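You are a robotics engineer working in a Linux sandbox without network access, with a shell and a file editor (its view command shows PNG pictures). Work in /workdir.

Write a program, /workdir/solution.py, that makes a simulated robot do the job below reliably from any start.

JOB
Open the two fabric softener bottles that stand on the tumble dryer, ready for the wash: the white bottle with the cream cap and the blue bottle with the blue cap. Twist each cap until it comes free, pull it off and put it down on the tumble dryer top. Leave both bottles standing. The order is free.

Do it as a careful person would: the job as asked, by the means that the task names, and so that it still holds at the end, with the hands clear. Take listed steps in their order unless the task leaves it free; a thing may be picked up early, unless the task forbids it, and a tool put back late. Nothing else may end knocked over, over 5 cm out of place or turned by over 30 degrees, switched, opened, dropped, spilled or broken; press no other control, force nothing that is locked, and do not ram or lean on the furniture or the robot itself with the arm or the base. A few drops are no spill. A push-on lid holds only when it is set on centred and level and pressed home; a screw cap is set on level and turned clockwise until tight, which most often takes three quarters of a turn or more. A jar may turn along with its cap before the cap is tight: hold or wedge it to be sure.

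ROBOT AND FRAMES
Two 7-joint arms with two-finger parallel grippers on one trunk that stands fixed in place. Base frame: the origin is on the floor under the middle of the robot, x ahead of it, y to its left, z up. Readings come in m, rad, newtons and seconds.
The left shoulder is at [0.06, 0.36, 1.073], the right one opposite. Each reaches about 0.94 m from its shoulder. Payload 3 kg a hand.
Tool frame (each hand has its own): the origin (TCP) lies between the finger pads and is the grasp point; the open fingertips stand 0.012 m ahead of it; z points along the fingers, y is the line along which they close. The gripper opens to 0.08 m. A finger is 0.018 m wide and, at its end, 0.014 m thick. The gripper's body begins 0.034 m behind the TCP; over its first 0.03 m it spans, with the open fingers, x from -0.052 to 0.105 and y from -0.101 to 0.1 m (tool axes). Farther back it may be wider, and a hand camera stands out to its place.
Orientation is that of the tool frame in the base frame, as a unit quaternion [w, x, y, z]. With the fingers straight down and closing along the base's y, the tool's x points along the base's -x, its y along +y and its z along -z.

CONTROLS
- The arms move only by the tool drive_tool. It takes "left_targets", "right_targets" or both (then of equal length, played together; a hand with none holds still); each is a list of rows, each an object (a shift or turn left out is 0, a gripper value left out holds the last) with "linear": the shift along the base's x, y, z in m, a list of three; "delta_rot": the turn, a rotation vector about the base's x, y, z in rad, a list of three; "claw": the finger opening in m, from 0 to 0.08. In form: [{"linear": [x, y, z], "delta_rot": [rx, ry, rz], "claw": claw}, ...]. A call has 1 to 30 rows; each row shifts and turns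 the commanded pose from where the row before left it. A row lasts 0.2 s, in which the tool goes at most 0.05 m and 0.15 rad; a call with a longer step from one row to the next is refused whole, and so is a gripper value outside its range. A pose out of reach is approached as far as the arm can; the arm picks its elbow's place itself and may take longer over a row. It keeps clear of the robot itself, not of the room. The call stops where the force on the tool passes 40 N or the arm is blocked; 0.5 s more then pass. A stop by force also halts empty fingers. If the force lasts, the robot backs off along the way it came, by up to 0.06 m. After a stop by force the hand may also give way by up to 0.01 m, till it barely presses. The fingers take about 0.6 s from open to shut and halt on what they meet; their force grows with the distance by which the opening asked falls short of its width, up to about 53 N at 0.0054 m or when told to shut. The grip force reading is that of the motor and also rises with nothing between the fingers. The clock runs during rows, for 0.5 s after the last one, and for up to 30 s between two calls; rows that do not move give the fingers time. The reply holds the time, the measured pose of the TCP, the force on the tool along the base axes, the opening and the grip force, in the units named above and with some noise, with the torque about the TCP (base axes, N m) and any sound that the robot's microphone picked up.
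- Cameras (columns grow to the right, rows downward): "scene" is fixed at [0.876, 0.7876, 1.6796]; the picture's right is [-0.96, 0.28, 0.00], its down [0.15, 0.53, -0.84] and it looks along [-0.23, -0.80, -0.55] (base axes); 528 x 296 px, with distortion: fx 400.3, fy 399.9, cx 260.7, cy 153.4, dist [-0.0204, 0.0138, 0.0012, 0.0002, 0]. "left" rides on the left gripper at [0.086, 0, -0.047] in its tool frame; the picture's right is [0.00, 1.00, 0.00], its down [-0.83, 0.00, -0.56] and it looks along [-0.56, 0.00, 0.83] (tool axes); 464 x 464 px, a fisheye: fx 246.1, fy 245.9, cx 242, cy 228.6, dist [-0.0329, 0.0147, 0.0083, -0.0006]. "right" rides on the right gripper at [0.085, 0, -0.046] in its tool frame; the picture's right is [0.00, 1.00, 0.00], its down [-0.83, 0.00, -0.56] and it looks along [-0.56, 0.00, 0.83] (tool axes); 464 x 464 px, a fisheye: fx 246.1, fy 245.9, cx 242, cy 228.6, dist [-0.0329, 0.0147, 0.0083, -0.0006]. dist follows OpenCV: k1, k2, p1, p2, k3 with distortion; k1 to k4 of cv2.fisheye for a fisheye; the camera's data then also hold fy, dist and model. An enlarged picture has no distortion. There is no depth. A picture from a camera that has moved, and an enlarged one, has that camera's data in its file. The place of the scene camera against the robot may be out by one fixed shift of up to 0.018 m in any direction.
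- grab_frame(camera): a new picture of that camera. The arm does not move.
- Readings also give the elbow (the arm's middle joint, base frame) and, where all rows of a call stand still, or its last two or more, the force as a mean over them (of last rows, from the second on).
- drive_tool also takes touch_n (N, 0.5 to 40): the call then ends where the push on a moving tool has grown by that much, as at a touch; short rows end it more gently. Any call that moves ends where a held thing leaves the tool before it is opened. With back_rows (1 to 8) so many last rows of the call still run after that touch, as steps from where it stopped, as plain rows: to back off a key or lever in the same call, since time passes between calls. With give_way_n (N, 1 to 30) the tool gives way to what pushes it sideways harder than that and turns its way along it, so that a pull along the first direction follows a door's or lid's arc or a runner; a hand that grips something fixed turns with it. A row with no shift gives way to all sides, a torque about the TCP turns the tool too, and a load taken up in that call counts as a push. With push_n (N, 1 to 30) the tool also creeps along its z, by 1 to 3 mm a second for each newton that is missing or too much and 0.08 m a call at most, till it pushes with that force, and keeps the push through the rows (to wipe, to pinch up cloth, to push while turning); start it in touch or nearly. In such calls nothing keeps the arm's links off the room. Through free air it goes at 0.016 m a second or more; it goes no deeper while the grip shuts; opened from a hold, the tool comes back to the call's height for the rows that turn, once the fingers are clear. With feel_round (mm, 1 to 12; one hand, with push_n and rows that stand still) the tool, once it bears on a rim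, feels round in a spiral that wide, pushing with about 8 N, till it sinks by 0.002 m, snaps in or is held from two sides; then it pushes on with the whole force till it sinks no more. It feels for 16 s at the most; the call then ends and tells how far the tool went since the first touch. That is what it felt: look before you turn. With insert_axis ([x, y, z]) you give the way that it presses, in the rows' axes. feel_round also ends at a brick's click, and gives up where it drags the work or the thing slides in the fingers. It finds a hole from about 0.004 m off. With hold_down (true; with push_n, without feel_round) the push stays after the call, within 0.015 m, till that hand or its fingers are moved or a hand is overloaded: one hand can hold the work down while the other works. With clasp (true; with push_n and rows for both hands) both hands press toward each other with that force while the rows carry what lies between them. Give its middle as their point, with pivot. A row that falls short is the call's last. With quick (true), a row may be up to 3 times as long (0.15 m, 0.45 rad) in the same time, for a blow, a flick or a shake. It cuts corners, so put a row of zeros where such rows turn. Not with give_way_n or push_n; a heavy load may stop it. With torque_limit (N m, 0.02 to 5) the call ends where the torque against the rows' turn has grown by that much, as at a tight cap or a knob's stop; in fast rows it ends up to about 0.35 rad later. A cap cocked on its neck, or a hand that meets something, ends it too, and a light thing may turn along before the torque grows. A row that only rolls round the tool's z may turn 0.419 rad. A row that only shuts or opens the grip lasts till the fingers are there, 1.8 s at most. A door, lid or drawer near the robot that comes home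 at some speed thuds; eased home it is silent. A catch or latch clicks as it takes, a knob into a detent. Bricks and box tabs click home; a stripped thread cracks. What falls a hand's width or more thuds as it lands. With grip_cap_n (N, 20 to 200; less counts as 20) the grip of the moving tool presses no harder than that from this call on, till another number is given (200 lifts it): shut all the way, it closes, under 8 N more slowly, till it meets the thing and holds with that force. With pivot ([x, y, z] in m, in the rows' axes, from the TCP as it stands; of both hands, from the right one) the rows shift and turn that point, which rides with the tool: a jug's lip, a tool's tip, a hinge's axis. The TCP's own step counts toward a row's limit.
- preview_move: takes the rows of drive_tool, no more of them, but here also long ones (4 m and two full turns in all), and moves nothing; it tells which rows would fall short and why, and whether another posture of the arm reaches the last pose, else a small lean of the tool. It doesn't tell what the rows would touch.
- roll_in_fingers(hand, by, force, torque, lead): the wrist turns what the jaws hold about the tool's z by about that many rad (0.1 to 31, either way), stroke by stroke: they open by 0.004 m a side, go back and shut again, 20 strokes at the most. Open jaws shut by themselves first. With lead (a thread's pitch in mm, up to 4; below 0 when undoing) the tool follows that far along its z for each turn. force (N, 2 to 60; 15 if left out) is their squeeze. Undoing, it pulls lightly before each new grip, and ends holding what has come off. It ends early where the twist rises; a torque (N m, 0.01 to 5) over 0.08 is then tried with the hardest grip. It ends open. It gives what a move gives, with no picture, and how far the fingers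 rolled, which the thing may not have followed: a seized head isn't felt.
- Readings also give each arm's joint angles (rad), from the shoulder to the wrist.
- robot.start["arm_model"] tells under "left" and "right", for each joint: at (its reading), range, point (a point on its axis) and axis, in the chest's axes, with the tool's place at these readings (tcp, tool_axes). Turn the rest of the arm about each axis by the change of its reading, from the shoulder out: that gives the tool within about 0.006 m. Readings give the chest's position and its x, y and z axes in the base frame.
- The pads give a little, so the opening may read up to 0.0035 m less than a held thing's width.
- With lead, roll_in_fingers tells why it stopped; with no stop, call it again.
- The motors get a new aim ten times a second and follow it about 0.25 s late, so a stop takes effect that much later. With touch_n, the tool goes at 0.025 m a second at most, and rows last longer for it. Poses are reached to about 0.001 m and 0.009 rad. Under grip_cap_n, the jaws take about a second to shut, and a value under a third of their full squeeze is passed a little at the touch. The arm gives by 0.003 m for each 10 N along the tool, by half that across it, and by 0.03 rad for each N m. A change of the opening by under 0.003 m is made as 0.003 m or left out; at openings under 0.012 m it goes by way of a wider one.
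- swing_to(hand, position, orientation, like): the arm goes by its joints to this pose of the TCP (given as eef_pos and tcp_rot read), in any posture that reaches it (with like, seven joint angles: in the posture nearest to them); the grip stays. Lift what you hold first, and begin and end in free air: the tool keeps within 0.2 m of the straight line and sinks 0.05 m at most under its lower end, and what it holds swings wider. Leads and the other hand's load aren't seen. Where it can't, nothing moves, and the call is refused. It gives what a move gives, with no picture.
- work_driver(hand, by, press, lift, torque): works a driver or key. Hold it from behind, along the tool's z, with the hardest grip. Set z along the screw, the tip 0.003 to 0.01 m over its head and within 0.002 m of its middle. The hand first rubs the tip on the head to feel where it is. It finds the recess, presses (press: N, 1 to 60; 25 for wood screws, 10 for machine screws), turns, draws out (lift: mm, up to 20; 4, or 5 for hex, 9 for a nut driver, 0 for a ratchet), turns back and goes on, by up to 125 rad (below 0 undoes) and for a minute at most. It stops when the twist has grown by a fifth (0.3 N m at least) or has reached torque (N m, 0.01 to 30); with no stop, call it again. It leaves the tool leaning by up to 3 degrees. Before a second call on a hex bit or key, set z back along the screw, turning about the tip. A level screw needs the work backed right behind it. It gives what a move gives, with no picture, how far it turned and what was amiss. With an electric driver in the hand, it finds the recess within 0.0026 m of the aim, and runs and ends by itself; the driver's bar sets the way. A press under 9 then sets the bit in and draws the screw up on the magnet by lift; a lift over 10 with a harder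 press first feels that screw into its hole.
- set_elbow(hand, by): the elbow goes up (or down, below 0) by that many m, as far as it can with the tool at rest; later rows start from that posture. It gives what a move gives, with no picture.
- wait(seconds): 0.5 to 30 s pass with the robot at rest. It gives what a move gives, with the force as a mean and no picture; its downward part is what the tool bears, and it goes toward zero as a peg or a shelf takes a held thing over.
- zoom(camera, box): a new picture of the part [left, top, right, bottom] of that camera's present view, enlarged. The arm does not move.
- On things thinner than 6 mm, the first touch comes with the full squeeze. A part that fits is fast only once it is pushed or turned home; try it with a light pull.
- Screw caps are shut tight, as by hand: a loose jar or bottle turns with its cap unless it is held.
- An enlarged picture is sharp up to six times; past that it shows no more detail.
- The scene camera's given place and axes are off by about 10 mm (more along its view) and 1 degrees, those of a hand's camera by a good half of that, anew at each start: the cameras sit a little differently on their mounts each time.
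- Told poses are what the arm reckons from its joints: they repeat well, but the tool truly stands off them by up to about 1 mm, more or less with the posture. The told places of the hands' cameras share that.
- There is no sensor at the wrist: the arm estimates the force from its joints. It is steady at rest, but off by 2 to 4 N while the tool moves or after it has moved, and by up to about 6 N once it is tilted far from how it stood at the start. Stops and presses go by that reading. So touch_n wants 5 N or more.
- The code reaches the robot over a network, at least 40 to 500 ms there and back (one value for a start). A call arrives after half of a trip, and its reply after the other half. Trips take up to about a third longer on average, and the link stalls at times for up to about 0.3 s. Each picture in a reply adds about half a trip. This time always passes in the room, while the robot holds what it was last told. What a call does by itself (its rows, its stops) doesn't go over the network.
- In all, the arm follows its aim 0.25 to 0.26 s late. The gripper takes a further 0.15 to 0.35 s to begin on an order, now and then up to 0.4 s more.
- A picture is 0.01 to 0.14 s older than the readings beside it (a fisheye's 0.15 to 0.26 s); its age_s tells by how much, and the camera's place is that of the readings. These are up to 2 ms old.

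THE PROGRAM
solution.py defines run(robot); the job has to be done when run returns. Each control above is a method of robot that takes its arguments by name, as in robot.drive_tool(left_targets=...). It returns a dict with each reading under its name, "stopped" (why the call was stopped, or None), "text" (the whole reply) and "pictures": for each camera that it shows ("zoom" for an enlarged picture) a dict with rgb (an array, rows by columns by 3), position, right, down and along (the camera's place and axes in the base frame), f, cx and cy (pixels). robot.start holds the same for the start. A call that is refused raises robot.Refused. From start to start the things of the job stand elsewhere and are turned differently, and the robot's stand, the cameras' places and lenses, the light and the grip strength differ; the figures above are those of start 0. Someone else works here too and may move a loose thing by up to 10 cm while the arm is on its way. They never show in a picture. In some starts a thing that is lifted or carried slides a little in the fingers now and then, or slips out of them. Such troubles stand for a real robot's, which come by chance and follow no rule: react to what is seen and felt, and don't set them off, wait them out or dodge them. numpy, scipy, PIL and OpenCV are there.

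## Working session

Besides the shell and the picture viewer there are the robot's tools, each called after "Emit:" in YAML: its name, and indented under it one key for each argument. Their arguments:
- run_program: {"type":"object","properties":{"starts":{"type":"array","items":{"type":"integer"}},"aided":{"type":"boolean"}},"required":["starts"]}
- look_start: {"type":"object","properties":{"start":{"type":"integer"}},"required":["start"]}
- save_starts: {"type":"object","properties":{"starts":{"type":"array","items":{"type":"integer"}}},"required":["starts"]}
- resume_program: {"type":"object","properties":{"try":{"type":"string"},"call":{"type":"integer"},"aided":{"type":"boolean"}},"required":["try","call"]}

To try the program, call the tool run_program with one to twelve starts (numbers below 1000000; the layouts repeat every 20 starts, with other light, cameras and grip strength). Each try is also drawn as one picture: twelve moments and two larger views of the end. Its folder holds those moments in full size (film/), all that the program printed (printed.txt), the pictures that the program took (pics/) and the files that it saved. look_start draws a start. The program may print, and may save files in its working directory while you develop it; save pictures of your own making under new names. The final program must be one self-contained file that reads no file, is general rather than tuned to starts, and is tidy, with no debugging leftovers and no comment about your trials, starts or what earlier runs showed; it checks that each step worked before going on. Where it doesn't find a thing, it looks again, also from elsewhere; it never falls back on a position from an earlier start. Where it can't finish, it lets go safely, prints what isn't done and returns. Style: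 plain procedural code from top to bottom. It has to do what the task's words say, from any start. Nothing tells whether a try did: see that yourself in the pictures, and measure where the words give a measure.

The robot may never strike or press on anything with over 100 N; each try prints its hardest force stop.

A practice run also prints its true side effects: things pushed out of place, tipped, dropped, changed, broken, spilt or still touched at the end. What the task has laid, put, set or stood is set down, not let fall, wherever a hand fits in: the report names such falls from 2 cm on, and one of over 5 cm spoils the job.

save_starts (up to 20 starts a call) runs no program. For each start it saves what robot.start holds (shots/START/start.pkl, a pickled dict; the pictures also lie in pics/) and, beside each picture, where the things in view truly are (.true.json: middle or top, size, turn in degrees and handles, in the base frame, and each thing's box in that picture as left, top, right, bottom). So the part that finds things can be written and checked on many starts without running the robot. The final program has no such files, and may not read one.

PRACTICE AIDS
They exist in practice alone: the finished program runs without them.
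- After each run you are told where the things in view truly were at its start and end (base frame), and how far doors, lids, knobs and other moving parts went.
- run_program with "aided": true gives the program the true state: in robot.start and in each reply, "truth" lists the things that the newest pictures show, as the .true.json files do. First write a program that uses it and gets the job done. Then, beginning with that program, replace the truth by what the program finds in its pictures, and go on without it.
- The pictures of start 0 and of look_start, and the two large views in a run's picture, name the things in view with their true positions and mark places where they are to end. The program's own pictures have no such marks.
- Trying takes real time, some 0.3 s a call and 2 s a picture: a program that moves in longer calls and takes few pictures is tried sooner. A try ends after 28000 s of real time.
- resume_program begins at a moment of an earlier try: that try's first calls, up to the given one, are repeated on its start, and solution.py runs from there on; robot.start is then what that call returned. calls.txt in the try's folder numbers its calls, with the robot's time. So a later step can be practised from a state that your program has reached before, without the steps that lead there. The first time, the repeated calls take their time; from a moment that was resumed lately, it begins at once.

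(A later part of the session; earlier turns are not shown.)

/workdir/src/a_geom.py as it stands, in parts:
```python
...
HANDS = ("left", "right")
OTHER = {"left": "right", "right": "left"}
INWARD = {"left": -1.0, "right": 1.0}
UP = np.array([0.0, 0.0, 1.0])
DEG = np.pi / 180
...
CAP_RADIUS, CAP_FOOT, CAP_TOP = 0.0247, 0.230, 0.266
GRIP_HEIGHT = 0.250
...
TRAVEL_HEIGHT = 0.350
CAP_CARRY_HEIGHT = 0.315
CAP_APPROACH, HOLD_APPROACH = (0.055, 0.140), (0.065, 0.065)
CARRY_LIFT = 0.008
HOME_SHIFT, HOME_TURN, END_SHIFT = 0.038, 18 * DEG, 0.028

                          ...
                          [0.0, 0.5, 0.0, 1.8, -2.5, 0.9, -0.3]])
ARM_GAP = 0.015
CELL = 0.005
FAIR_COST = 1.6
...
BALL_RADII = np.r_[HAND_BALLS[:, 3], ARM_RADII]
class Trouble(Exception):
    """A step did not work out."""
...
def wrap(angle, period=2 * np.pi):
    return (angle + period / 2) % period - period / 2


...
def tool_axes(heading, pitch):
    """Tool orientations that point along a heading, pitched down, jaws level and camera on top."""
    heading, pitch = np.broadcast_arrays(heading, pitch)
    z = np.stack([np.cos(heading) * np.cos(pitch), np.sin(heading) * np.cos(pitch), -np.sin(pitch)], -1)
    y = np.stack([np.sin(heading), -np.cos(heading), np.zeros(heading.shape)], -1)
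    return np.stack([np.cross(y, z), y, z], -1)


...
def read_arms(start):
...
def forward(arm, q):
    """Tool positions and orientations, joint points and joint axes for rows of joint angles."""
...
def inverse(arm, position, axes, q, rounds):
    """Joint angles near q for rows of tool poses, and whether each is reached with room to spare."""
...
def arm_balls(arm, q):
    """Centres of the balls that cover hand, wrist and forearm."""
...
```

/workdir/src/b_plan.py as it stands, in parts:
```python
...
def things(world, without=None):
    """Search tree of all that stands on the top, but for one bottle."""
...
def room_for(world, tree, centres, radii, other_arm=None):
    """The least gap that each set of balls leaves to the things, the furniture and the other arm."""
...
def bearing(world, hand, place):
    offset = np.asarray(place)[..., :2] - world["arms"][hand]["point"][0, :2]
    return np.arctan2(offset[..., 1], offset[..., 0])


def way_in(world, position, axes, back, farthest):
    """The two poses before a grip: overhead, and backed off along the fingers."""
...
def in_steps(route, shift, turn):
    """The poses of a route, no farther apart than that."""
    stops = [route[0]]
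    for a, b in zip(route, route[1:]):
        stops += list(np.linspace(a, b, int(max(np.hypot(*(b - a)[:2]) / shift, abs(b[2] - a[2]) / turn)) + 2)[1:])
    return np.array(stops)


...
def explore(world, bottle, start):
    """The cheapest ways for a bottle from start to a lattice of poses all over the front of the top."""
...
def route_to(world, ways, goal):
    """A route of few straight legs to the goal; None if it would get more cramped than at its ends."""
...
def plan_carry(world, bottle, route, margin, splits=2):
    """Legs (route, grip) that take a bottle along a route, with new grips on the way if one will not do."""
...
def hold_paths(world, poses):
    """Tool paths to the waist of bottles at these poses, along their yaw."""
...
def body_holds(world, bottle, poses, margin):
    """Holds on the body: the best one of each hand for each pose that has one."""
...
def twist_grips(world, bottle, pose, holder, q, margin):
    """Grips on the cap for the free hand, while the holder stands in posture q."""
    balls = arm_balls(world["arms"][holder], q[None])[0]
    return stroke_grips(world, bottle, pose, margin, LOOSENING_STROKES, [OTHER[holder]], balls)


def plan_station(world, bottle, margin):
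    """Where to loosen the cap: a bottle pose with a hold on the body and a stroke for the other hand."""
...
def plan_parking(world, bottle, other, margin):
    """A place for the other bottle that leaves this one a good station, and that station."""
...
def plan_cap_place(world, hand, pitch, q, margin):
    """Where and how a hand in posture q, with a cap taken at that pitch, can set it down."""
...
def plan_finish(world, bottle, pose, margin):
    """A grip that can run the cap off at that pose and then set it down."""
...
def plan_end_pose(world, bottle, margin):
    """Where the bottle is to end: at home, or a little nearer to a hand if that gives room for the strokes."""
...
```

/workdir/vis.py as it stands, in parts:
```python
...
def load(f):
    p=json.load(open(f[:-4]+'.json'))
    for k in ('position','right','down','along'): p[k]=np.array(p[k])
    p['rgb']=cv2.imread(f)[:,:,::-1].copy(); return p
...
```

```bash
cd /workdir && cat > src/c_move.py <<'EOF'


# ---------------------------------------------------------------- moving

def command(world, control, **arguments):
    world["now"] = getattr(world["robot"], control)(**arguments)
    return world["now"]


def joints(world, hand):
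    return np.array(world["now"][hand + "_joint angles"])


def tool_pose(world, hand):
    w, x, y, z = world["now"][hand + "_tcp_rot"]
    return np.array(world["now"][hand + "_eef_pos"]), Rotation.from_quat([x, y, z, w]).as_matrix()


def tool_heading(world, hand):
    axes = tool_pose(world, hand)[1]
    return np.arctan2(axes[0, 1], -axes[1, 1])


def opening(world, hand):
    return world["now"][hand + "_grip_width"]


def upward_force(world, hand):
    return world["now"][hand + "_force"][2]


def rows_for(shift=(0, 0, 0), rotation=(0, 0, 0), step=0.025, turn_step=0.1):
    """Rows that make a shift and a turn evenly."""
    count = max(int(np.ceil(max(np.linalg.norm(shift) / step, np.linalg.norm(rotation) / turn_step))), 1)
    return [{"linear": (np.array(shift) / count).tolist(), "delta_rot": (np.array(rotation) / count).tolist()}] * count


def drive(world, hand, rows, **options):
    """Play rows; gives the reason if they were stopped."""
    for k in range(0, len(rows), 30):
        stopped = command(world, "drive_tool", **{hand + "_targets": rows[k:k + 30]}, **options)["stopped"]
        if stopped:
            return stopped
    return None


def move_to(world, hand, position, axes, step=0.025, within=0.002, **options):
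    """Go straight to a pose through free air, and check that the hand got there."""
    for attempt in range(4):
        here, here_axes = tool_pose(world, hand)
        rotation = Rotation.from_matrix(axes @ here_axes.T).as_rotvec()
        leeway = 3 if attempt > 1 else 1
        if np.linalg.norm(position - here) < within * leeway and np.linalg.norm(rotation) < 12 * within * leeway:
            return
        if attempt < 3 and drive(world, hand, rows_for(position - here, rotation, step), **options):
            raise Trouble(f"the {hand} hand was stopped: {world['now']['stopped']}")
    raise Trouble(f"the {hand} hand did not reach its aim")


def set_jaws(world, hand, width):
    drive(world, hand, [{"claw": width}])
    if width and abs(opening(world, hand) - width) > 0.006:
        drive(world, hand, [{"claw": width}] * 4)
    return opening(world, hand)


def posture_for(world, hand, position, axes, like):
    q, reached = inverse(world["arms"][hand], position[None], axes[None], like[None], 40)
    return q[0] if reached[0] else None


def drawn_back(world, hand, q, distance):
    """Posture q with the hand nearer to the shoulder and a little higher."""
    position, axes = (v[0] for v in forward(world["arms"][hand], q[None])[:2])
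    aim = bearing(world, hand, position)
    return posture_for(world, hand, position + distance * np.array([-np.cos(aim), -np.sin(aim), 0.35]), axes, q)


def station_posture(world, hand, x, y, z, slew, pitch):
    """A posture with the hand out on its own side, turned inward and pitched down (degrees)."""
    position, axes = np.array([x, -INWARD[hand] * y, z]), tool_axes(INWARD[hand] * slew * DEG, pitch * DEG)
    return inverse(world["arms"][hand], position[None], axes[None], REST_POSTURE[None], 40)[0][0]


def travel(world, hand, goal):
    """Swing the arm to a posture, by a way that keeps clear of things, furniture and the other arm."""
    arm, tree, start = world["arms"][hand], things(world), joints(world, hand)
    if np.abs(goal - start).max() < 0.03:
        return
    other_arm = arm_balls(world["arms"][OTHER[hand]], joints(world, OTHER[hand])[None])[0]
    outs, ins = ([None] + [drawn_back(world, hand, q, d) for d in (0.1, 0.2)] for q in (start, goal))
    rest, ways = station_posture(world, hand, *REST_POSE), []
    for vias in [(a, b, c) for a in outs for b in (None, rest) for c in ins]:
        way = [start] + [q for q in vias if q is not None] + [goal]
        track = np.vstack([np.linspace(a, b, 25) for a, b in zip(way, way[1:])])
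        gaps = room_for(world, tree, arm_balls(arm, track), BALL_RADII, other_arm)
        squeeze = max(min(0.035, gaps[0], gaps[-1]) - gaps.min(), 0)
        if squeeze < 0.004 or gaps.min() > 0.012:
            ways.append((np.abs(np.diff(way, axis=0)).max(1).sum() + 0.3 * len(way) + 150 * squeeze, way))
    if not ways:
        raise Trouble(f"no clear way for the {hand} arm")
    way = min(ways, key=lambda found: found[0])[1]
    for a, b in zip(way, way[1:]):
        for q in np.linspace(a, b, int(np.abs((b - a) * SWING_WEIGHTS).max()) + 2)[1:]:
            position, axes = (v[0] for v in forward(arm, q[None])[:2])
            quaternion = np.roll(Rotation.from_matrix(axes).as_quat(), 1)
            try:
                reply = command(world, "swing_to", hand=hand, position=position.tolist(),
                                orientation=quaternion.tolist(), like=q.tolist())
            except world["robot"].Refused as refusal:
                raise Trouble(f"the {hand} arm cannot swing there: {refusal}")
            if reply["stopped"]:
                raise Trouble(f"the {hand} arm was stopped: {reply['stopped']}")


def retire(world, hand):
    travel(world, hand, station_posture(world, hand, *REST_POSE))


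def back_out(world, hand, approach):
    """Open the jaws and leave a grip the way the hand came."""
    if set_jaws(world, hand, OPEN) < OPEN - 0.01:
        raise Trouble(f"the {hand} jaws did not open")
    position, axes = tool_pose(world, hand)
    over, near = way_in(world, position, axes, *approach)
    move_to(world, hand, near, axes, step=0.015, within=0.004)
    move_to(world, hand, over, axes, within=0.006)
    world["engaged"].pop(hand, None)
EOF
cat > src/e_job.py <<'EOF'


# ---------------------------------------------------------------- the job

def cap_middle(world, bottle):
    return np.r_[bottle["pose"][:2], world["height"] + GRIP_HEIGHT]


def reach_cap(world, bottle, grip):
    """Bring the open jaws round the cap, looking on the way whether the bottle is still there."""
    hand, axes = grip["hand"], tool_axes(grip["heading"], grip["pitch"])
    travel(world, hand, grip["track"][0])
    look_at(world, hand, bottle)
    world["engaged"][hand] = CAP_APPROACH
    move_to(world, hand, cap_middle(world, bottle) - CAP_APPROACH[0] * axes[:, 2], axes, step=0.02)
    look_at(world, hand, bottle)
    move_to(world, hand, cap_middle(world, bottle), axes, within=0.0015, touch_n=10)


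def shut_on_cap(world, hand):
    if abs(set_jaws(world, hand, 0.0) - 2 * CAP_RADIUS) > 0.005:
        raise Trouble(f"the {hand} jaws missed the cap")


def carry(world, bottle, route, grip):
    """Take a bottle along a route just clear of the top; if it slides in the jaws, stand it down at once."""
    hand = grip["hand"]
    reach_cap(world, bottle, grip)
    shut_on_cap(world, hand)
    standing, heading = upward_force(world, hand), tool_heading(world, hand)
    offset = np.r_[route[0][:2] - tool_pose(world, hand)[0][:2], route[0][2] - bottle["pose"][2]]
    stops = in_steps(np.vstack([route[0] - offset, route[1:]]), 0.06, 30 * DEG)
    drive(world, hand, rows_for(CARRY_LIFT * UP, step=0.004))
    hanging = upward_force(world, hand)
    log("lift", hand, standing, hanging)
    for shift in np.diff(stops, axis=0):
        if upward_force(world, hand) > hanging + 6 or drive(
                world, hand, rows_for(shift * [1, 1, 0], shift[2] * UP, step=0.005, turn_step=0.06), touch_n=6):
            log("slid", hand, upward_force(world, hand))
            break
    else:
        drive(world, hand, rows_for(-(CARRY_LIFT + 0.001) * UP, step=0.002), touch_n=7)
    log("down", hand, upward_force(world, hand))
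    turned = wrap(tool_heading(world, hand) - heading)
    bottle["pose"] = np.r_[tool_pose(world, hand)[0][:2], bottle["pose"][2] + turned]
    back_out(world, hand, CAP_APPROACH)
    look_at(world, hand, bottle, handled=True)


def bring(world, bottle, goal, margin):
    """Carry a bottle to a pose, in as many goes as it takes."""
    for _ in range(8):
        miss = bottle["pose"] - goal
        if np.hypot(*miss[:2]) < 0.008 and abs(miss[2]) < 7 * DEG:
            return
        route = route_to(world, explore(world, bottle, bottle["pose"]), goal)
        legs = route is not None and (plan_carry(world, bottle, route, margin)
                                      or plan_carry(world, bottle, route, margin / 2))
        if not legs:
            raise Trouble(f"no way to carry the {bottle['name']} bottle")
        retire(world, OTHER[legs[0][1]["hand"]])
        carry(world, bottle, *legs[0])
    raise Trouble(f"the {bottle['name']} bottle did not get to its place")


def hold_body(world, bottle, hold):
    """Take the bottle by its waist, across its narrow side."""
    hand = hold["hand"]
    travel(world, hand, hold["track"][0])
    world["engaged"][hand] = HOLD_APPROACH
    for stage, options in ((3, {}), (4, {"within": 0.0015, "touch_n": 12})):
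        look_at(world, hand, bottle)
        heading = hold["heading"] + wrap(bottle["pose"][2] - hold["heading"], np.pi)
        positions, axes = hold_paths(world, np.array([[*bottle["pose"][:2], heading]]))
        move_to(world, hand, positions[0, stage], axes[0, stage], step=0.02, **options)
    if not 0.052 < set_jaws(world, hand, 0.0) < 0.070:
        raise Trouble(f"the {hand} jaws missed the {bottle['name']} bottle's waist")
    log("held", hand)


def turn_back(world, hand, position, axes):
    """Open the jaws and go back round the cap for another stroke."""
    if set_jaws(world, hand, OPEN) < OPEN - 0.01:
        raise Trouble(f"the {hand} jaws did not open")
    move_to(world, hand, position, axes, within=0.0015)


def loosen(world, bottle, holder, margin):
    """With one hand on the body, turn the cap with the other until it goes easily."""
    holds = [h for h in body_holds(world, bottle, bottle["pose"][None], margin / 2) if h["hand"] == holder]
    if not holds:
        raise Trouble(f"no hold on the {bottle['name']} bottle")
    hand = OTHER[holder]
    retire(world, hand)
    hold_body(world, bottle, holds[0])
    grips = twist_grips(world, bottle, bottle["pose"], holder, joints(world, holder), margin / 2)
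    if not grips:
        raise Trouble(f"no room to turn the {bottle['name']} bottle's cap")
    reach_cap(world, bottle, grips[0])
    start = tool_pose(world, hand)
    while True:
        shut_on_cap(world, hand)
        heading, slack = tool_heading(world, hand), world["now"][holder + "_ft_torque"][2]
        for part in (0.15, 0.25, 0.6):
            stopped = drive(world, hand, rows_for(rotation=part * grips[0]["turn"] * UP, turn_step=0.05))
            log("twist", hand, "holder", world["now"][holder + "_ft_torque"][2] - slack, world["now"][holder + "_force"])
            if stopped:
                raise Trouble(f"the twist was stopped: {stopped}")
        turned = wrap(tool_heading(world, hand) - heading)
        if turned < 10 * DEG or bottle["turned"] > 400 * DEG:
            raise Trouble(f"the {bottle['name']} bottle's cap does not turn")
        bottle["turned"] += turned
        if bottle["turned"] > LOOSE_TURN:
            break
        turn_back(world, hand, *start)
    bottle["loose"] = True
    back_out(world, hand, CAP_APPROACH)
    retire(world, hand)
    back_out(world, holder, HOLD_APPROACH)
    look_at(world, holder, bottle, handled=True)
    retire(world, holder)


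def run_off(world, bottle, grip):
    """Unscrew a loose cap stroke by stroke, trying after each whether it lifts off without the bottle."""
    hand, test = grip["hand"], rows_for(TEST_LIFT * UP, step=0.003) + [{}] * 2
    reach_cap(world, bottle, grip)
    start = tool_pose(world, hand)
    stroke = rows_for(rotation=grip["turn"] * UP, turn_step=0.1)
    drive(world, hand, stroke)
    drive(world, hand, test)
    empty = upward_force(world, hand)
    move_to(world, hand, *start, within=0.0015)
    while bottle["turned"] < 1200 * DEG:
        shut_on_cap(world, hand)
        heading = tool_heading(world, hand)
        stopped = drive(world, hand, rows_for(-0.001 * UP) + stroke)
        turned = wrap(tool_heading(world, hand) - heading)
        bottle["turned"] += turned
        log("stroke", hand, np.degrees(bottle["turned"]))
        if stopped or turned < 10 * DEG:
            raise Trouble(f"the {bottle['name']} bottle's cap does not turn")
        drive(world, hand, test)
        log("test", hand, upward_force(world, hand) - empty)
        if upward_force(world, hand) > empty - 4.5:
            drive(world, hand, test)
            log("test2", hand, upward_force(world, hand) - empty)
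            if upward_force(world, hand) > empty - 4.5:
                return
        drive(world, hand, rows_for((start[0] - tool_pose(world, hand)[0]) * UP, step=0.003))
        turn_back(world, hand, *start)
    raise Trouble(f"the {bottle['name']} bottle's cap does not come free")


def set_cap_down(world, bottle, grip, margin):
    """Lift the freed cap off its neck and stand it on a free part of the top."""
    hand = grip["hand"]
    position, axes = tool_pose(world, hand)
    position[2] = world["height"] + CAP_CARRY_HEIGHT
    move_to(world, hand, position, axes, step=0.01, within=0.004)
    if opening(world, hand) < 2 * CAP_RADIUS - 0.006:
        raise Trouble("the cap left the jaws")
    bottle["capped"] = False
    spot = plan_cap_place(world, hand, grip["pitch"], joints(world, hand), margin / 2) or grip["place"]
    heading = tool_heading(world, hand)
    for share in (0.5, 1.0):
        axes = tool_axes(heading + share * spot["swing"], grip["pitch"] + share * spot["tilt"])
        move_to(world, hand, position + share * np.r_[spot["place"] - position[:2], 0], axes, within=0.004)
    down = np.r_[spot["place"], world["height"] + GRIP_HEIGHT - CAP_FOOT]
    move_to(world, hand, down + 0.02 * UP, axes)
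    drive(world, hand, rows_for(-0.028 * UP, step=0.002), touch_n=6)
    log("capdown", hand)
    set_jaws(world, hand, OPEN)
    bottle["cap_at"] = spot["place"]
    move_to(world, hand, down + 0.05 * UP, axes, step=0.015, within=0.004)
    check_cap(world, hand, bottle)
    move_to(world, hand, np.r_[spot["place"], world["height"] + TRAVEL_HEIGHT], axes, within=0.006)
    world["engaged"].pop(hand)


def is_home(bottle):
    off = bottle["pose"] - bottle["home"]
    return np.hypot(*off[:2]) < HOME_SHIFT and abs(off[2]) < HOME_TURN


def loosen_one(world, bottle, margin):
    """Find a place where both hands can get at the bottle, clearing the other one away if need be."""
    station = plan_station(world, bottle, margin)
    for other in world["bottles"]:
        if other is not bottle and other["capped"] and (station is None or station["cost"] > FAIR_COST):
            cleared = plan_parking(world, bottle, other, margin)
            if cleared and (station is None or cleared["cost"] + 0.3 < station["cost"]):
                bring(world, other, cleared["parking"], margin)
                station = cleared
    if station is None:
        raise Trouble(f"no place to hold the {bottle['name']} bottle")
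    bring(world, bottle, station["hold"]["pose"], margin)
    loosen(world, bottle, station["hold"]["hand"], margin)
    stand_home(world, bottle, margin)


def stand_home(world, bottle, margin):
    if not is_home(bottle):
        end = plan_end_pose(world, bottle, margin)
        bring(world, bottle, end["pose"] if end else bottle["home"], margin)


def open_one(world, bottle, margin):
    """Take the loosened cap off a bottle that stands at home, and set it down."""
    grip = plan_finish(world, bottle, bottle["pose"], margin)
    if grip is None or grip["cost"] > FAIR_COST:
        end = plan_end_pose(world, bottle, margin)
        if end and (grip is None or end["cost"] + 0.4 < grip["cost"]):
            bring(world, bottle, end["pose"], margin)
            grip = plan_finish(world, bottle, bottle["pose"], margin / 2)
    if grip is None:
        raise Trouble(f"no room to unscrew the {bottle['name']} bottle's cap")
    retire(world, OTHER[grip["hand"]])
    run_off(world, bottle, grip)
    set_cap_down(world, bottle, grip, margin)


def let_go(world):
    """Free both hands and draw them back."""
    for hand, approach in sorted(world["engaged"].items(), key=lambda item: item[1] is HOLD_APPROACH):
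        back_out(world, hand, approach)
        retire(world, hand)
    for hand in HANDS:
        retire(world, hand)


def run(robot):
    world = {"robot": robot, "now": robot.start, "arms": read_arms(robot.start), "engaged": {}}
    dev_start(world)
    survey(world)
    setbacks = 0
    while setbacks < 4:
        bottles = sorted(world["bottles"], key=lambda b: -b["home"][0])
        steps = ([(loosen_one, b) for b in bottles if not b["loose"]]
                 + [(stand_home, b) for b in bottles if b["capped"] and not is_home(b)]
                 + [(open_one, b) for b in bottles if b["capped"]])
        if not steps:
            break
        step, bottle = steps[0]
        try:
            print("STEP", step.__name__, bottle["name"], world["now"]["time_s"])
            step(world, bottle, 0.01)
        except Trouble as trouble:
            print("Setback:", trouble)
            setbacks += 1
            let_go(world)
    let_go(world)
    dev_end(world)
EOF
cat > src/d_truth.py <<'EOF'


import pickle, sys
np.set_printoptions(precision=3, suppress=True, linewidth=250)
DEV = {"looks": [], "log": []}


def log(tag, hand, *more):
    n = DEV["world"]["now"]
    DEV["log"].append(" ".join(str(x) for x in (n["time_s"], tag, hand, n[hand + "_eef_pos"], "F", n[hand + "_force"], "T", n[hand + "_ft_torque"], "w", n[hand + "_grip_width"], "q", np.round(n[hand + "_joint angles"], 2).tolist(), *more)))


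_command = command


def command(world, control, **a):
    try:
        r = _command(world, control, **a)
    except Exception as e:
        DEV["log"].append("REFUSED %s %s %s" % (control, a if control == "swing_to" else "", e))
        raise
    hand = a.get("hand") or ("left" if "left_targets" in a else "right")
    extra = {k: v for k, v in r.items() if not k.startswith(("left", "right", "chest", "time", "text", "pict", "truth", "stopped", "stops so"))}
    if control == "swing_to":
        log("  swing", hand, "dq %.2f" % np.abs(np.array(a["like"]) - r[hand + "_joint angles"]).max(), r["stopped"] or "", extra or "")
    else:
        rows = a[hand + "_targets"]
        log("  drive%d" % len(rows), hand, r["stopped"] or "", extra or "")
    return r


def dev_start(world):
    DEV["world"] = world


def dev_end(world):
    open("log.txt", "w").write("\n".join(DEV["log"]))
    pickle.dump({"looks": DEV["looks"], "start": {k: v for k, v in world["robot"].start.items()}}, open("looks.pkl", "wb"))
    print("END", world["now"]["time_s"], [(b["name"], np.round(np.degrees(b["turned"])), b["cap_at"]) for b in world["bottles"]])


def snap(world, camera, tag, bottle=None):
    r = world["robot"].grab_frame(camera=camera)
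    DEV["looks"].append({"tag": tag, "camera": camera, "pic": r["pictures"][camera], "truth": r.get("truth"), "now": {k: v for k, v in world["now"].items() if k not in ("pictures", "truth", "text")},
                         "bottle": bottle and bottle["name"], "bottles": [dict(b, pose=b["pose"].copy()) for b in world.get("bottles", [])], "engaged": dict(world["engaged"])})
    return r


def boxpts(c, s, h, step=0.01):
    g = np.stack(np.meshgrid(np.arange(-s[0] / 2, s[0] / 2 + 1e-6, step), np.arange(-s[1] / 2, s[1] / 2 + 1e-6, step), np.arange(0, h + 1e-6, step)), -1).reshape(-1, 3)
    return g + [c[0], c[1], 0.85]


def survey(world):
    th = world["robot"].start["truth"]
    t = np.array([x for x in th if "top" in x][0]["top"][:2])
    world.update(height=0.85, front=t[0] - 0.275, right=t[1] - 0.29, clutter=np.vstack([boxpts(t + [-0.135, 0.02], (0.10, 0.06), 0.06), boxpts(t + [0.003, 0.191], (0.26, 0.18), 0.03), boxpts(t + [0.145, -0.16], (0.11, 0.11), 0.12), boxpts(t + [0.10, -0.16], (0.12, 0.02), 0.16)]), bottles=[])
    for hand in HANDS:
        retire(world, hand)
        snap(world, hand, "rest")
    for hand in HANDS:
        for k, p in enumerate(SURVEY_POSES):
            travel(world, hand, station_posture(world, hand, *p))
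            r = snap(world, hand, "survey%d" % k)
            if k == 0:
                th = r["truth"]
        retire(world, hand)
    snap(world, "scene", "survey")
    for name, x in zip(("white", "blue"), sorted([x for x in th if x["name"] == "fabric softener"], key=lambda x: x["centre"][0])):
        p = np.array([x["centre"][0], x["centre"][1], np.radians(x["yaw"])])
        world["bottles"].append({"name": name, "pose": p, "home": p.copy(), "capped": True, "loose": False, "turned": 0.0, "cap_at": None})


def look_at(world, hand, bottle, handled=False):
    th = snap(world, hand, "after" if handled else "look", bottle)["truth"]
    x = min([x for x in th if x["name"] == "fabric softener"], key=lambda x: np.hypot(*(x["centre"][:2] - bottle["pose"][:2])))
    lid = min([x for x in th if x["name"] == "lid"] or [x], key=lambda x: np.hypot(*(x["centre"][:2] - bottle["pose"][:2])))
    off = np.r_[x["centre"][:2] - bottle["pose"][:2], wrap(np.radians(x["yaw"]) - bottle["pose"][2], np.pi)]
    log("LOOK " + bottle["name"], hand, "off", off[:2] * 1000, round(np.degrees(off[2])), x["centre"], x["yaw"], x["tilt"], lid["centre"], lid["yaw"])
    bottle["pose"] = bottle["pose"] + off
    if np.hypot(*off[:2]) > 0.012 or abs(off[2]) > 15 * DEG:
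        if not handled:
            bottle["home"] = bottle["home"] + off
            raise Trouble("moved %s" % off)


def check_cap(world, hand, bottle):
    th = snap(world, hand, "cap", bottle)["truth"]
    log("CAP", hand, [x for x in th if x["name"] == "lid"])
EOF
python3 - <<'EOF'
s=open('/workdir/src/a_geom.py').read()
s=s.replace("CARRY_LIFT = 0.008\n","CARRY_LIFT, TEST_LIFT = 0.010, 0.008\nOPEN = 0.08\nLOOSE_TURN = 50 * DEG\n")
s=s.replace("ARM_GAP = 0.015\n","""REST_POSTURE = np.array([0.0, -0.45, 0.0, 1.9, 0.0, 1.0, -3.0])
REST_POSE = (0.40, 0.40, 1.36, 12, 45)
SURVEY_POSES = ((0.50, 0.22, 1.33, 15, 40), (0.60, 0.08, 1.30, 15, 52))
SWING_WEIGHTS = np.array([1.0, 1.0, 1.0, 1.0, 0.7, 0.7, 0.3])
ARM_GAP = 0.015
""")
open('/workdir/src/a_geom.py','w').write(s)
EOF
cat > mk.sh <<'EOF'
#!/bin/bash
cd /workdir; cat src/a_geom.py src/b_plan.py src/c_move.py src/d_truth.py src/e_job.py > solution.py; python3 -m py_compile solution.py
EOF
chmod +x mk.sh; ./mk.sh; python3 -c "
import pickle; s=pickle.load(open('shots/0/start.pkl','rb')); print(s.keys()); print({k:(v if k!='rgb' else v.shape) for k,v in s['pictures']['left'].items()})"
```

```text
dict_keys(['stopped', 'text', 'time_s', 'left_eef_pos', 'left_tcp_rot', 'left_force', 'left_ft_torque', 'left_grip_width', 'left_gripper_force', 'left_joint angles', 'left_elbow', 'right_eef_pos', 'right_tcp_rot', 'right_force', 'right_ft_torque', 'right_grip_width', 'right_gripper_force', 'right_joint angles', 'right_elbow', 'chest position', 'chest axes', 'pictures', 'arm_model'])
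{'position': array([0.3666, 0.1764, 1.3443]), 'right': array([-0.001,  1.   , -0.001]), 'down': array([0.8272, 0.0014, 0.5619]), 'along': array([ 5.619e-01, -3.000e-04, -8.272e-01]), 'f': 246.1, 'cx': 242.0, 'cy': 228.6, 'fy': 245.9, 'dist': array([-0.0329,  0.0147,  0.0083, -0.0006]), 'model': 'fisheye', 'age_s': 0.201, 'rgb': (464, 464, 3)}
```

Emit:
run_program:
  starts: [0]
  aided: true

```text
start 0: the program crashed; ended at 4 s after 2 calls; force stops 0; side effects: none; picture: runs/007_start0/film.png
truly, at the start (base frame, m): fabric softener middle [0.696, -0.061, 0.981], turned -43.0 degrees; tumble dryer top top [0.855, 0.05, 0.85], turned -90.0 degrees; fabric softener middle [0.876, 0.043, 0.981], turned -132.0 degrees; lid middle [0.696, -0.061, 1.098], turned -43.0 degrees
truly, at the end (base frame, m): fabric softener middle [0.696, -0.061, 0.981], turned -43.0 degrees; tumble dryer top top [0.855, 0.05, 0.85], turned -90.0 degrees; fabric softener middle [0.876, 0.043, 0.981], turned -132.0 degrees; lid middle [0.696, -0.061, 1.098], turned -43.0 degrees
Traceback (most recent call last):
  File "solution.py", line 631, in travel
    reply = command(world, "swing_to", hand=hand, position=position.tolist(),
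  File "solution.py", line 669, in command
    r = _command(world, control, **a)
  File "solution.py", line 529, in command
    world["now"] = getattr(world["robot"], control)(**arguments)
                   ~~~~~~~~~~~~~~~~~~~~~~~~~~~~~~~~^^^^^^^^^^^^^
Refused: it found no way there; nothing moved

During handling of the above exception, another exception occurred:

Traceback (most recent call last):
  File "solution.py", line 975, in run
    survey(world)
    ~~~~~~^^^^^^^
  File "solution.py", line 710, in survey
    retire(world, hand)
    ~~~~~~^^^^^^^^^^^^^
  File "solution.py", line 640, in retire
    travel(world, hand, station_posture(world, hand, *REST_POSE))
    ~~~~~~^^^^^^^^^^^^^^^^^^^^^^^^^^^^^^^^^^^^^^^^^^^^^^^^^^^^^^^
  File "solution.py", line 634, in travel
    raise Trouble(f"the {hand} arm cannot swing there: {refusal}")
<run_path>.Trouble: the left arm cannot swing there: it found no way there; nothing moved
```

```bash
cd /workdir && cat runs/007_start0/calls.txt; cat > body.py <<'EOF'

def sw(world, hand, q, like=True):
    position, axes = (v[0] for v in forward(world["arms"][hand], np.array(q)[None])[:2])
    quaternion = np.roll(Rotation.from_matrix(axes).as_quat(), 1)
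    t=world["now"]["time_s"]
    try:
        r=command(world, "swing_to", hand=hand, position=position.tolist(), orientation=quaternion.tolist(), like=list(map(float,q)))
        print('ok ',np.array(q),position,np.array(r[hand+'_joint angles']),round(r['time_s']-t,1),r['stopped'])
    except world["robot"].Refused as e:
        print('REF',np.array(q),position,e)
def run(robot):
    world = {"robot": robot, "now": robot.start, "arms": read_arms(robot.start), "engaged": {}}
    dev_start(world)
    q0=joints(world,'left'); rest=station_posture(world,'left',*REST_POSE)
    sw(world,'left',(q0+rest)/2)
    sw(world,'left',rest)
    for p in [(0.42,0.38,1.36,5,50),(0.45,0.36,1.36,0,50),(0.5,0.22,1.33,15,40),(0.40,0.40,1.36,12,45),(0.40,0.45,1.36,-10,55),(0.36,0.45,1.40,-10,55),(0.6,0.08,1.3,15,52)]:
        sw(world,'left',station_posture(world,'left',*p))
EOF
cat src/a_geom.py src/b_plan.py src/c_move.py src/d_truth.py body.py > solution.py
```

```text
1 3.4 s swing_to
```

Emit:
run_program:
  starts: [0]
  aided: true

```text
start 0: the program ran to its end; ended at 14 s after 9 calls; force stops 0; side effects: none; picture: runs/008_start0/film.png
truly, at the start (base frame, m): fabric softener middle [0.696, -0.061, 0.981], turned -43.0 degrees; tumble dryer top top [0.855, 0.05, 0.85], turned -90.0 degrees; fabric softener middle [0.876, 0.043, 0.981], turned -132.0 degrees; lid middle [0.696, -0.061, 1.098], turned -43.0 degrees
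truly, at the end (base frame, m): fabric softener middle [0.696, -0.061, 0.981], turned -43.0 degrees; tumble dryer top top [0.855, 0.05, 0.85], turned -90.0 degrees; fabric softener middle [0.876, 0.043, 0.981], turned -132.0 degrees; lid middle [0.696, -0.061, 1.098], turned -43.0 degrees; lid middle [0.876, 0.043, 1.098], turned -132.0 degrees; rolled socks middle [0.72, 0.07, 0.88], turned 0.0 degrees
ok  [ 0.165 -0.705 -0.015  2.152  0.05   1.307 -1.52 ] [0.443 0.294 1.338] [ 0.161 -0.703 -0.014  2.15   0.054  1.311 -1.527] 3.3 None
REF [ 0.085 -1.047 -0.178  2.439  0.048  0.98  -3.429] [0.4  0.4  1.36] it found no way there; nothing moved
ok  [ 0.045 -0.946 -0.084  2.367  0.007  1.024 -3.259] [0.42 0.38 1.36] [ 0.089 -0.951 -0.106  2.37  -0.033  1.023 -3.231] 3.2 None
ok  [ 0.025 -0.856 -0.015  2.331 -0.022  0.969 -3.125] [0.45  0.36  1.359] [ 0.054 -0.857 -0.033  2.33  -0.047  0.972 -3.107] 0.9 None
ok  [ 0.191 -0.719  0.099  2.42   0.073  0.566 -3.151] [0.5  0.22 1.33] [ 0.229 -0.716  0.07   2.421  0.026  0.567 -3.114] 1.3 None
REF [ 0.085 -1.047 -0.178  2.439  0.048  0.98  -3.429] [0.4  0.4  1.36] it found no way there; nothing moved
ok  [-0.082 -0.93  -0.108  2.312 -0.095  1.145 -3.129] [0.4  0.45 1.36] [-0.119 -0.927 -0.089  2.313 -0.065  1.143 -3.156] 2.4 None
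ok  [-0.078 -0.985 -0.11   2.219 -0.099  1.292 -3.139] [0.36 0.45 1.4 ] [-0.073 -0.984 -0.112  2.218 -0.101  1.29  -3.138] 0.9 None
ok  [ 0.126 -0.205  0.346  1.942 -0.103  0.745 -2.862] [0.6  0.08 1.3 ] [ 0.134 -0.201  0.34   1.939 -0.11   0.747 -2.855] 2.2 None
```

```bash
cd /workdir && head -3 runs/004_start0/printed.txt | cut -c1-300; python3 - <<'EOF'
s=open('body.py').read()
s=s[:s.index("    q0=joints")]+'''
    b=np.array([0.045,-0.946,-0.084,2.367,0.007,1.024,-3.259])
    for q7 in (-3.259,-3.33,-3.38,-3.43,-3.5,-3.58):
        sw(world,'left',np.r_[b[:6],q7])
    for d in ([0,-0.1,0,0,0,0,0],[0,0,0,0.08,0,0,0],[0,-0.1,0,0.08,0,0,0],[0,-0.2,0,0.2,0,0,0]):
        sw(world,'left',b+d)
    b=np.array([0.0,-0.5,0,1.9,0,1.0,-1.0])
    sw(world,'left',b)
    for q5 in (-1.2,-2.3,-2.5,-2.6,-2.7,-2.8):
        b[4]=q5; sw(world,'left',b)
    b=np.array([0.0,-0.5,0,1.9,0,1.0,-1.0])
    for q6 in (0.3,0,-0.2,-0.3,-0.4,-0.5):
        b[5]=q6; sw(world,'left',b)
'''
open('body.py','w').write(s)
EOF
cat src/a_geom.py src/b_plan.py src/c_move.py src/d_truth.py body.py > solution.py
```

```text
swing t 4.5 stop None p [0.6007, 0.0275, 1.0551] F [1.4, -6.1, 0.4] T [-0.06, -0.22, 0.87] w 0.08 0.2 q [-0.869, 0.609, 1.395, 2.274, 2.805, 0.707, -0.356] {}
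move t 5.6 stop None p [0.6008, 0.0274, 0.9541] F [0.8, -5.3, 1.0] T [-0.07, -0.2, 0.94] w 0.08 0.0 q [-0.672, 0.785, 1.124, 2.274, 2.69, 0.866, -0.438] {}
move t 10.4 stop None p [0.6774, -0.0424, 0.9553] F [-1.0, -3.6, 1.6] T [0.13, -0.16, 0.77] w 0.08 0.1 q [-0.386, 0.934, 1.012, 1.888, 2.726, 0.716, -0.464] {}
```

Emit:
run_program:
  starts: [0]
  aided: true

```text
start 0: the program ran to its end; ended at 29 s after 23 calls; force stops 0; side effects: none; picture: runs/009_start0/film.png
truly, at the start (base frame, m): fabric softener middle [0.696, -0.061, 0.981], turned -43.0 degrees; tumble dryer top top [0.855, 0.05, 0.85], turned -90.0 degrees; fabric softener middle [0.876, 0.043, 0.981], turned -132.0 degrees; lid middle [0.696, -0.061, 1.098], turned -43.0 degrees
truly, at the end (base frame, m): fabric softener middle [0.696, -0.061, 0.981], turned -43.0 degrees; tumble dryer top top [0.855, 0.05, 0.85], turned -90.0 degrees; fabric softener middle [0.876, 0.043, 0.981], turned -132.0 degrees; lid middle [0.696, -0.061, 1.098], turned -43.0 degrees
 2.367  0.007  1.024 -3.38 ] [0.42 0.38 1.36] it found no way there; nothing moved
REF [ 0.045 -0.946 -0.084  2.367  0.007  1.024 -3.43 ] [0.42 0.38 1.36] it found no way there; nothing moved
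REF [ 0.045 -0.946 -0.084  2.367  0.007  1.024 -3.5  ] [0.42 0.38 1.36] it found no way there; nothing moved
REF [ 0.045 -0.946 -0.084  2.367  0.007  1.024 -3.58 ] [0.42 0.38 1.36] it found no way there; nothing moved
REF [ 0.045 -1.046 -0.084  2.367  0.007  1.024 -3.259] [0.39  0.381 1.394] it found no way there; nothing moved
ok  [ 0.045 -0.946 -0.084  2.447  0.007  1.024 -3.259] [0.421 0.377 1.315] [ 0.098 -0.953 -0.115  2.45  -0.04   1.021 -3.22 ] 6.0 None
ok  [ 0.045 -1.046 -0.084  2.447  0.007  1.024 -3.259] [0.395 0.378 1.349] [ 0.065 -1.047 -0.094  2.447 -0.012  1.025 -3.241] 0.9 None
ok  [ 0.045 -1.146 -0.084  2.567  0.007  1.024 -3.259] [0.374 0.374 1.314] [ 0.091 -1.154 -0.108  2.571 -0.044  1.021 -3.215] 1.0 None
ok  [ 0.  -0.5  0.   1.9  0.   1.  -1. ] [0.55  0.36  1.443] [ 0.    -0.499  0.002  1.899  0.     1.    -1.   ] 3.8 None
ok  [ 0.  -0.5  0.   1.9 -1.2  1.  -1. ] [0.536 0.478 1.523] [-0.012 -0.501  0.007  1.901 -1.192  0.993 -1.004] 2.3 None
ok  [ 0.  -0.5  0.   1.9 -2.3  1.  -1. ] [0.514 0.454 1.651] [-0.037 -0.503  0.023  1.897 -2.286  0.981 -0.995] 2.3 None
ok  [ 0.  -0.5  0.   1.9 -2.5  1.  -1. ] [0.511 0.436 1.668] [-0.035 -0.499  0.023  1.899 -2.496  0.995 -0.984] 1.0 None
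ok  [ 0.  -0.5  0.   1.9 -2.6  1.  -1. ] [0.51  0.425 1.675] [-0.049 -0.501  0.031  1.897 -2.59   0.984 -0.984] 0.9 None
ok  [ 0.  -0.5  0.   1.9 -2.7  1.  -1. ] [0.509 0.414 1.681] [-0.012 -0.499  0.01   1.899 -2.693  0.997 -0.997] 0.9 None
ok  [ 0.  -0.5  0.   1.9 -2.8  1.  -1. ] [0.508 0.402 1.686] [-0.028 -0.503  0.017  1.901 -2.8    0.991 -0.986] 0.9 None
ok  [ 0.  -0.5  0.   1.9  0.   0.3 -1. ] [0.562 0.36  1.597] [ 0.024 -0.499 -0.017  1.897 -0.031  0.304 -0.977] 4.5 None
ok  [ 0.  -0.5  0.   1.9  0.   0.  -1. ] [0.534 0.36  1.658] [ 0.012 -0.501 -0.014  1.901 -0.044  0.002 -0.96 ] 1.1 None
ok  [ 0.  -0.5  0.   1.9  0.  -0.2 -1. ] [0.506 0.36  1.693] [-0.005 -0.501 -0.007  1.899 -0.052 -0.195 -0.951] 1.0 None
ok  [ 0.  -0.5  0.   1.9  0.  -0.3 -1. ] [0.49  0.36  1.709] [-0.024 -0.501  0.005  1.901 -0.047 -0.297 -0.942] 0.9 None
ok  [ 0.  -0.5  0.   1.9  0.  -0.4 -1. ] [0.472 0.36  1.722] [-0.031 -0.499  0.007  1.897 -0.049 -0.396 -0.941] 0.9 None
ok  [ 0.  -0.5  0.   1.9  0.  -0.5 -1. ] [0.453 0.36  1.734] [-0.051 -0.499  0.021  1.899 -0.035 -0.496 -0.939] 0.9 None
```

```bash
cd /workdir && head -8 runs/009_start0/printed.txt | cut -c1-200
```

```text
REF [ 0.045 -0.946 -0.084  2.367  0.007  1.024 -3.259] [0.42 0.38 1.36] it found no way there; nothing moved
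REF [ 0.045 -0.946 -0.084  2.367  0.007  1.024 -3.33 ] [0.42 0.38 1.36] it found no way there; nothing moved
REF [ 0.045 -0.946 -0.084  2.367  0.007  1.024 -3.38 ] [0.42 0.38 1.36] it found no way there; nothing moved
REF [ 0.045 -0.946 -0.084  2.367  0.007  1.024 -3.43 ] [0.42 0.38 1.36] it found no way there; nothing moved
REF [ 0.045 -0.946 -0.084  2.367  0.007  1.024 -3.5  ] [0.42 0.38 1.36] it found no way there; nothing moved
REF [ 0.045 -0.946 -0.084  2.367  0.007  1.024 -3.58 ] [0.42 0.38 1.36] it found no way there; nothing moved
REF [ 0.045 -1.046 -0.084  2.367  0.007  1.024 -3.259] [0.39  0.381 1.394] it found no way there; nothing moved
ok  [ 0.045 -0.946 -0.084  2.447  0.007  1.024 -3.259] [0.421 0.377 1.315] [ 0.098 -0.953 -0.115  2.45  -0.04   1.021 -3.22 ] 6.0 None
```

```bash
cd /workdir && python3 - <<'EOF'
s=open('body.py').read()
s=s[:s.index("    b=np.array([0.045")]+'''
    b=np.array([0.045,-0.946,-0.084,2.367,0.007,1.024,-3.259])
    for q7 in (-1.5,-3.259,-3.33,-3.38,-3.43,-3.5,-3.58,0.3,-3.259,1.5,-3.0,2.0):
        sw(world,'left',np.r_[b[:6],q7])
    b=np.array([0.085,-1.047,-0.178,2.439,0.048,0.98,-3.429])
    for q7 in (-1.5,-3.0,-3.2,-3.3,-3.429,-3.55):
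        sw(world,'left',np.r_[b[:6],q7])
    b=np.array([0.2,0.0,0.0,1.5,0.0,0.9,-3.0])
    for q7 in (-3.0,-3.2,-3.3,-3.429,-3.55):
        sw(world,'left',np.r_[b[:6],q7])
'''
open('body.py','w').write(s)
EOF
cat src/a_geom.py src/b_plan.py src/c_move.py src/d_truth.py body.py > solution.py
```

```text
(no output)
```

Emit:
run_program:
  starts: [0]
  aided: true

```text
start 0: the program ran to its end; ended at 10 s after 23 calls; force stops 0; side effects: none; picture: runs/010_start0/film.png
truly, at the start (base frame, m): fabric softener middle [0.696, -0.061, 0.981], turned -43.0 degrees; tumble dryer top top [0.855, 0.05, 0.85], turned -90.0 degrees; fabric softener middle [0.876, 0.043, 0.981], turned -132.0 degrees; lid middle [0.696, -0.061, 1.098], turned -43.0 degrees
truly, at the end (base frame, m): fabric softener middle [0.696, -0.061, 0.981], turned -43.0 degrees; tumble dryer top top [0.855, 0.05, 0.85], turned -90.0 degrees; fabric softener middle [0.876, 0.043, 0.981], turned -132.0 degrees; lid middle [0.696, -0.061, 1.098], turned -43.0 degrees; lid middle [0.876, 0.043, 1.098], turned -132.0 degrees; laundry detergent middle [1.093, 0.32, 1.491], turned -90.0 degrees; rolled socks middle [1.04, 0.0, 1.38], turned 0.0 degrees
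there; nothing moved
REF [ 0.045 -0.946 -0.084  2.367  0.007  1.024 -3.259] [0.42 0.38 1.36] it found no way there; nothing moved
REF [ 0.045 -0.946 -0.084  2.367  0.007  1.024 -3.33 ] [0.42 0.38 1.36] it found no way there; nothing moved
REF [ 0.045 -0.946 -0.084  2.367  0.007  1.024 -3.38 ] [0.42 0.38 1.36] it found no way there; nothing moved
REF [ 0.045 -0.946 -0.084  2.367  0.007  1.024 -3.43 ] [0.42 0.38 1.36] it found no way there; nothing moved
REF [ 0.045 -0.946 -0.084  2.367  0.007  1.024 -3.5  ] [0.42 0.38 1.36] it found no way there; nothing moved
REF [ 0.045 -0.946 -0.084  2.367  0.007  1.024 -3.58 ] [0.42 0.38 1.36] it found no way there; nothing moved
REF [ 0.045 -0.946 -0.084  2.367  0.007  1.024  0.3  ] [0.42 0.38 1.36] it found no way there; nothing moved
REF [ 0.045 -0.946 -0.084  2.367  0.007  1.024 -3.259] [0.42 0.38 1.36] it found no way there; nothing moved
REF [ 0.045 -0.946 -0.084  2.367  0.007  1.024  1.5  ] [0.42 0.38 1.36] it found no way there; nothing moved
REF [ 0.045 -0.946 -0.084  2.367  0.007  1.024 -3.   ] [0.42 0.38 1.36] it found no way there; nothing moved
REF [ 0.045 -0.946 -0.084  2.367  0.007  1.024  2.   ] [0.42 0.38 1.36] it found no way there; nothing moved
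REF [ 0.085 -1.047 -0.178  2.439  0.048  0.98  -1.5  ] [0.4  0.4  1.36] it found no way there; nothing moved
REF [ 0.085 -1.047 -0.178  2.439  0.048  0.98  -3.   ] [0.4  0.4  1.36] it found no way there; nothing moved
REF [ 0.085 -1.047 -0.178  2.439  0.048  0.98  -3.2  ] [0.4  0.4  1.36] it found no way there; nothing moved
REF [ 0.085 -1.047 -0.178  2.439  0.048  0.98  -3.3  ] [0.4  0.4  1.36] it found no way there; nothing moved
REF [ 0.085 -1.047 -0.178  2.439  0.048  0.98  -3.429] [0.4  0.4  1.36] it found no way there; nothing moved
REF [ 0.085 -1.047 -0.178  2.439  0.048  0.98  -3.55 ] [0.4  0.4  1.36] it found no way there; nothing moved
ok  [ 0.2  0.   0.   1.5  0.   0.9 -3. ] [0.711 0.228 1.405] [ 0.225  0.    -0.024  1.499 -0.002  0.902 -3.002] 6.4 None
ok  [ 0.2  0.   0.   1.5  0.   0.9 -3.2] [0.711 0.228 1.405] [ 0.225  0.    -0.023  1.501 -0.003  0.899 -3.197] 1.0 None
ok  [ 0.2  0.   0.   1.5  0.   0.9 -3.3] [0.711 0.228 1.405] [ 0.223  0.002 -0.023  1.497 -0.002  0.904 -3.297] 0.9 None
ok  [ 0.2    0.     0.     1.5    0.     0.9   -3.429] [0.711 0.228 1.405] [ 0.223 -0.002 -0.023  1.503  0.     0.895 -3.431] 0.9 None
ok  [ 0.2   0.    0.    1.5   0.    0.9  -3.55] [0.711 0.228 1.405] [ 0.222  0.002 -0.023  1.496  0.     0.904 -3.552] 1.0 None
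```

```bash
cd /workdir && cat runs/010_start0/printed.txt | cut -c1-200
```

```text
REF [ 0.045 -0.946 -0.084  2.367  0.007  1.024 -1.5  ] [0.42 0.38 1.36] it found no way there; nothing moved
REF [ 0.045 -0.946 -0.084  2.367  0.007  1.024 -3.259] [0.42 0.38 1.36] it found no way there; nothing moved
REF [ 0.045 -0.946 -0.084  2.367  0.007  1.024 -3.33 ] [0.42 0.38 1.36] it found no way there; nothing moved
REF [ 0.045 -0.946 -0.084  2.367  0.007  1.024 -3.38 ] [0.42 0.38 1.36] it found no way there; nothing moved
REF [ 0.045 -0.946 -0.084  2.367  0.007  1.024 -3.43 ] [0.42 0.38 1.36] it found no way there; nothing moved
REF [ 0.045 -0.946 -0.084  2.367  0.007  1.024 -3.5  ] [0.42 0.38 1.36] it found no way there; nothing moved
REF [ 0.045 -0.946 -0.084  2.367  0.007  1.024 -3.58 ] [0.42 0.38 1.36] it found no way there; nothing moved
REF [ 0.045 -0.946 -0.084  2.367  0.007  1.024  0.3  ] [0.42 0.38 1.36] it found no way there; nothing moved
REF [ 0.045 -0.946 -0.084  2.367  0.007  1.024 -3.259] [0.42 0.38 1.36] it found no way there; nothing moved
REF [ 0.045 -0.946 -0.084  2.367  0.007  1.024  1.5  ] [0.42 0.38 1.36] it found no way there; nothing moved
REF [ 0.045 -0.946 -0.084  2.367  0.007  1.024 -3.   ] [0.42 0.38 1.36] it found no way there; nothing moved
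REF [ 0.045 -0.946 -0.084  2.367  0.007  1.024  2.   ] [0.42 0.38 1.36] it found no way there; nothing moved
REF [ 0.085 -1.047 -0.178  2.439  0.048  0.98  -1.5  ] [0.4  0.4  1.36] it found no way there; nothing moved
REF [ 0.085 -1.047 -0.178  2.439  0.048  0.98  -3.   ] [0.4  0.4  1.36] it found no way there; nothing moved
REF [ 0.085 -1.047 -0.178  2.439  0.048  0.98  -3.2  ] [0.4  0.4  1.36] it found no way there; nothing moved
REF [ 0.085 -1.047 -0.178  2.439  0.048  0.98  -3.3  ] [0.4  0.4  1.36] it found no way there; nothing moved
REF [ 0.085 -1.047 -0.178  2.439  0.048  0.98  -3.429] [0.4  0.4  1.36] it found no way there; nothing moved
REF [ 0.085 -1.047 -0.178  2.439  0.048  0.98  -3.55 ] [0.4  0.4  1.36] it found no way there; nothing moved
ok  [ 0.2  0.   0.   1.5  0.   0.9 -3. ] [0.711 0.228 1.405] [ 0.225  0.    -0.024  1.499 -0.002  0.902 -3.002] 6.4 None
ok  [ 0.2  0.   0.   1.5  0.   0.9 -3.2] [0.711 0.228 1.405] [ 0.225  0.    -0.023  1.501 -0.003  0.899 -3.197] 1.0 None
ok  [ 0.2  0.   0.   1.5  0.   0.9 -3.3] [0.711 0.228 1.405] [ 0.223  0.002 -0.023  1.497 -0.002  0.904 -3.297] 0.9 None
ok  [ 0.2    0.     0.     1.5    0.     0.9   -3.429] [0.711 0.228 1.405] [ 0.223 -0.002 -0.023  1.503  0.     0.895 -3.431] 0.9 None
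ok  [ 0.2   0.    0.    1.5   0.    0.9  -3.55] [0.711 0.228 1.405] [ 0.222  0.002 -0.023  1.496  0.     0.904 -3.552] 1.0 None
```

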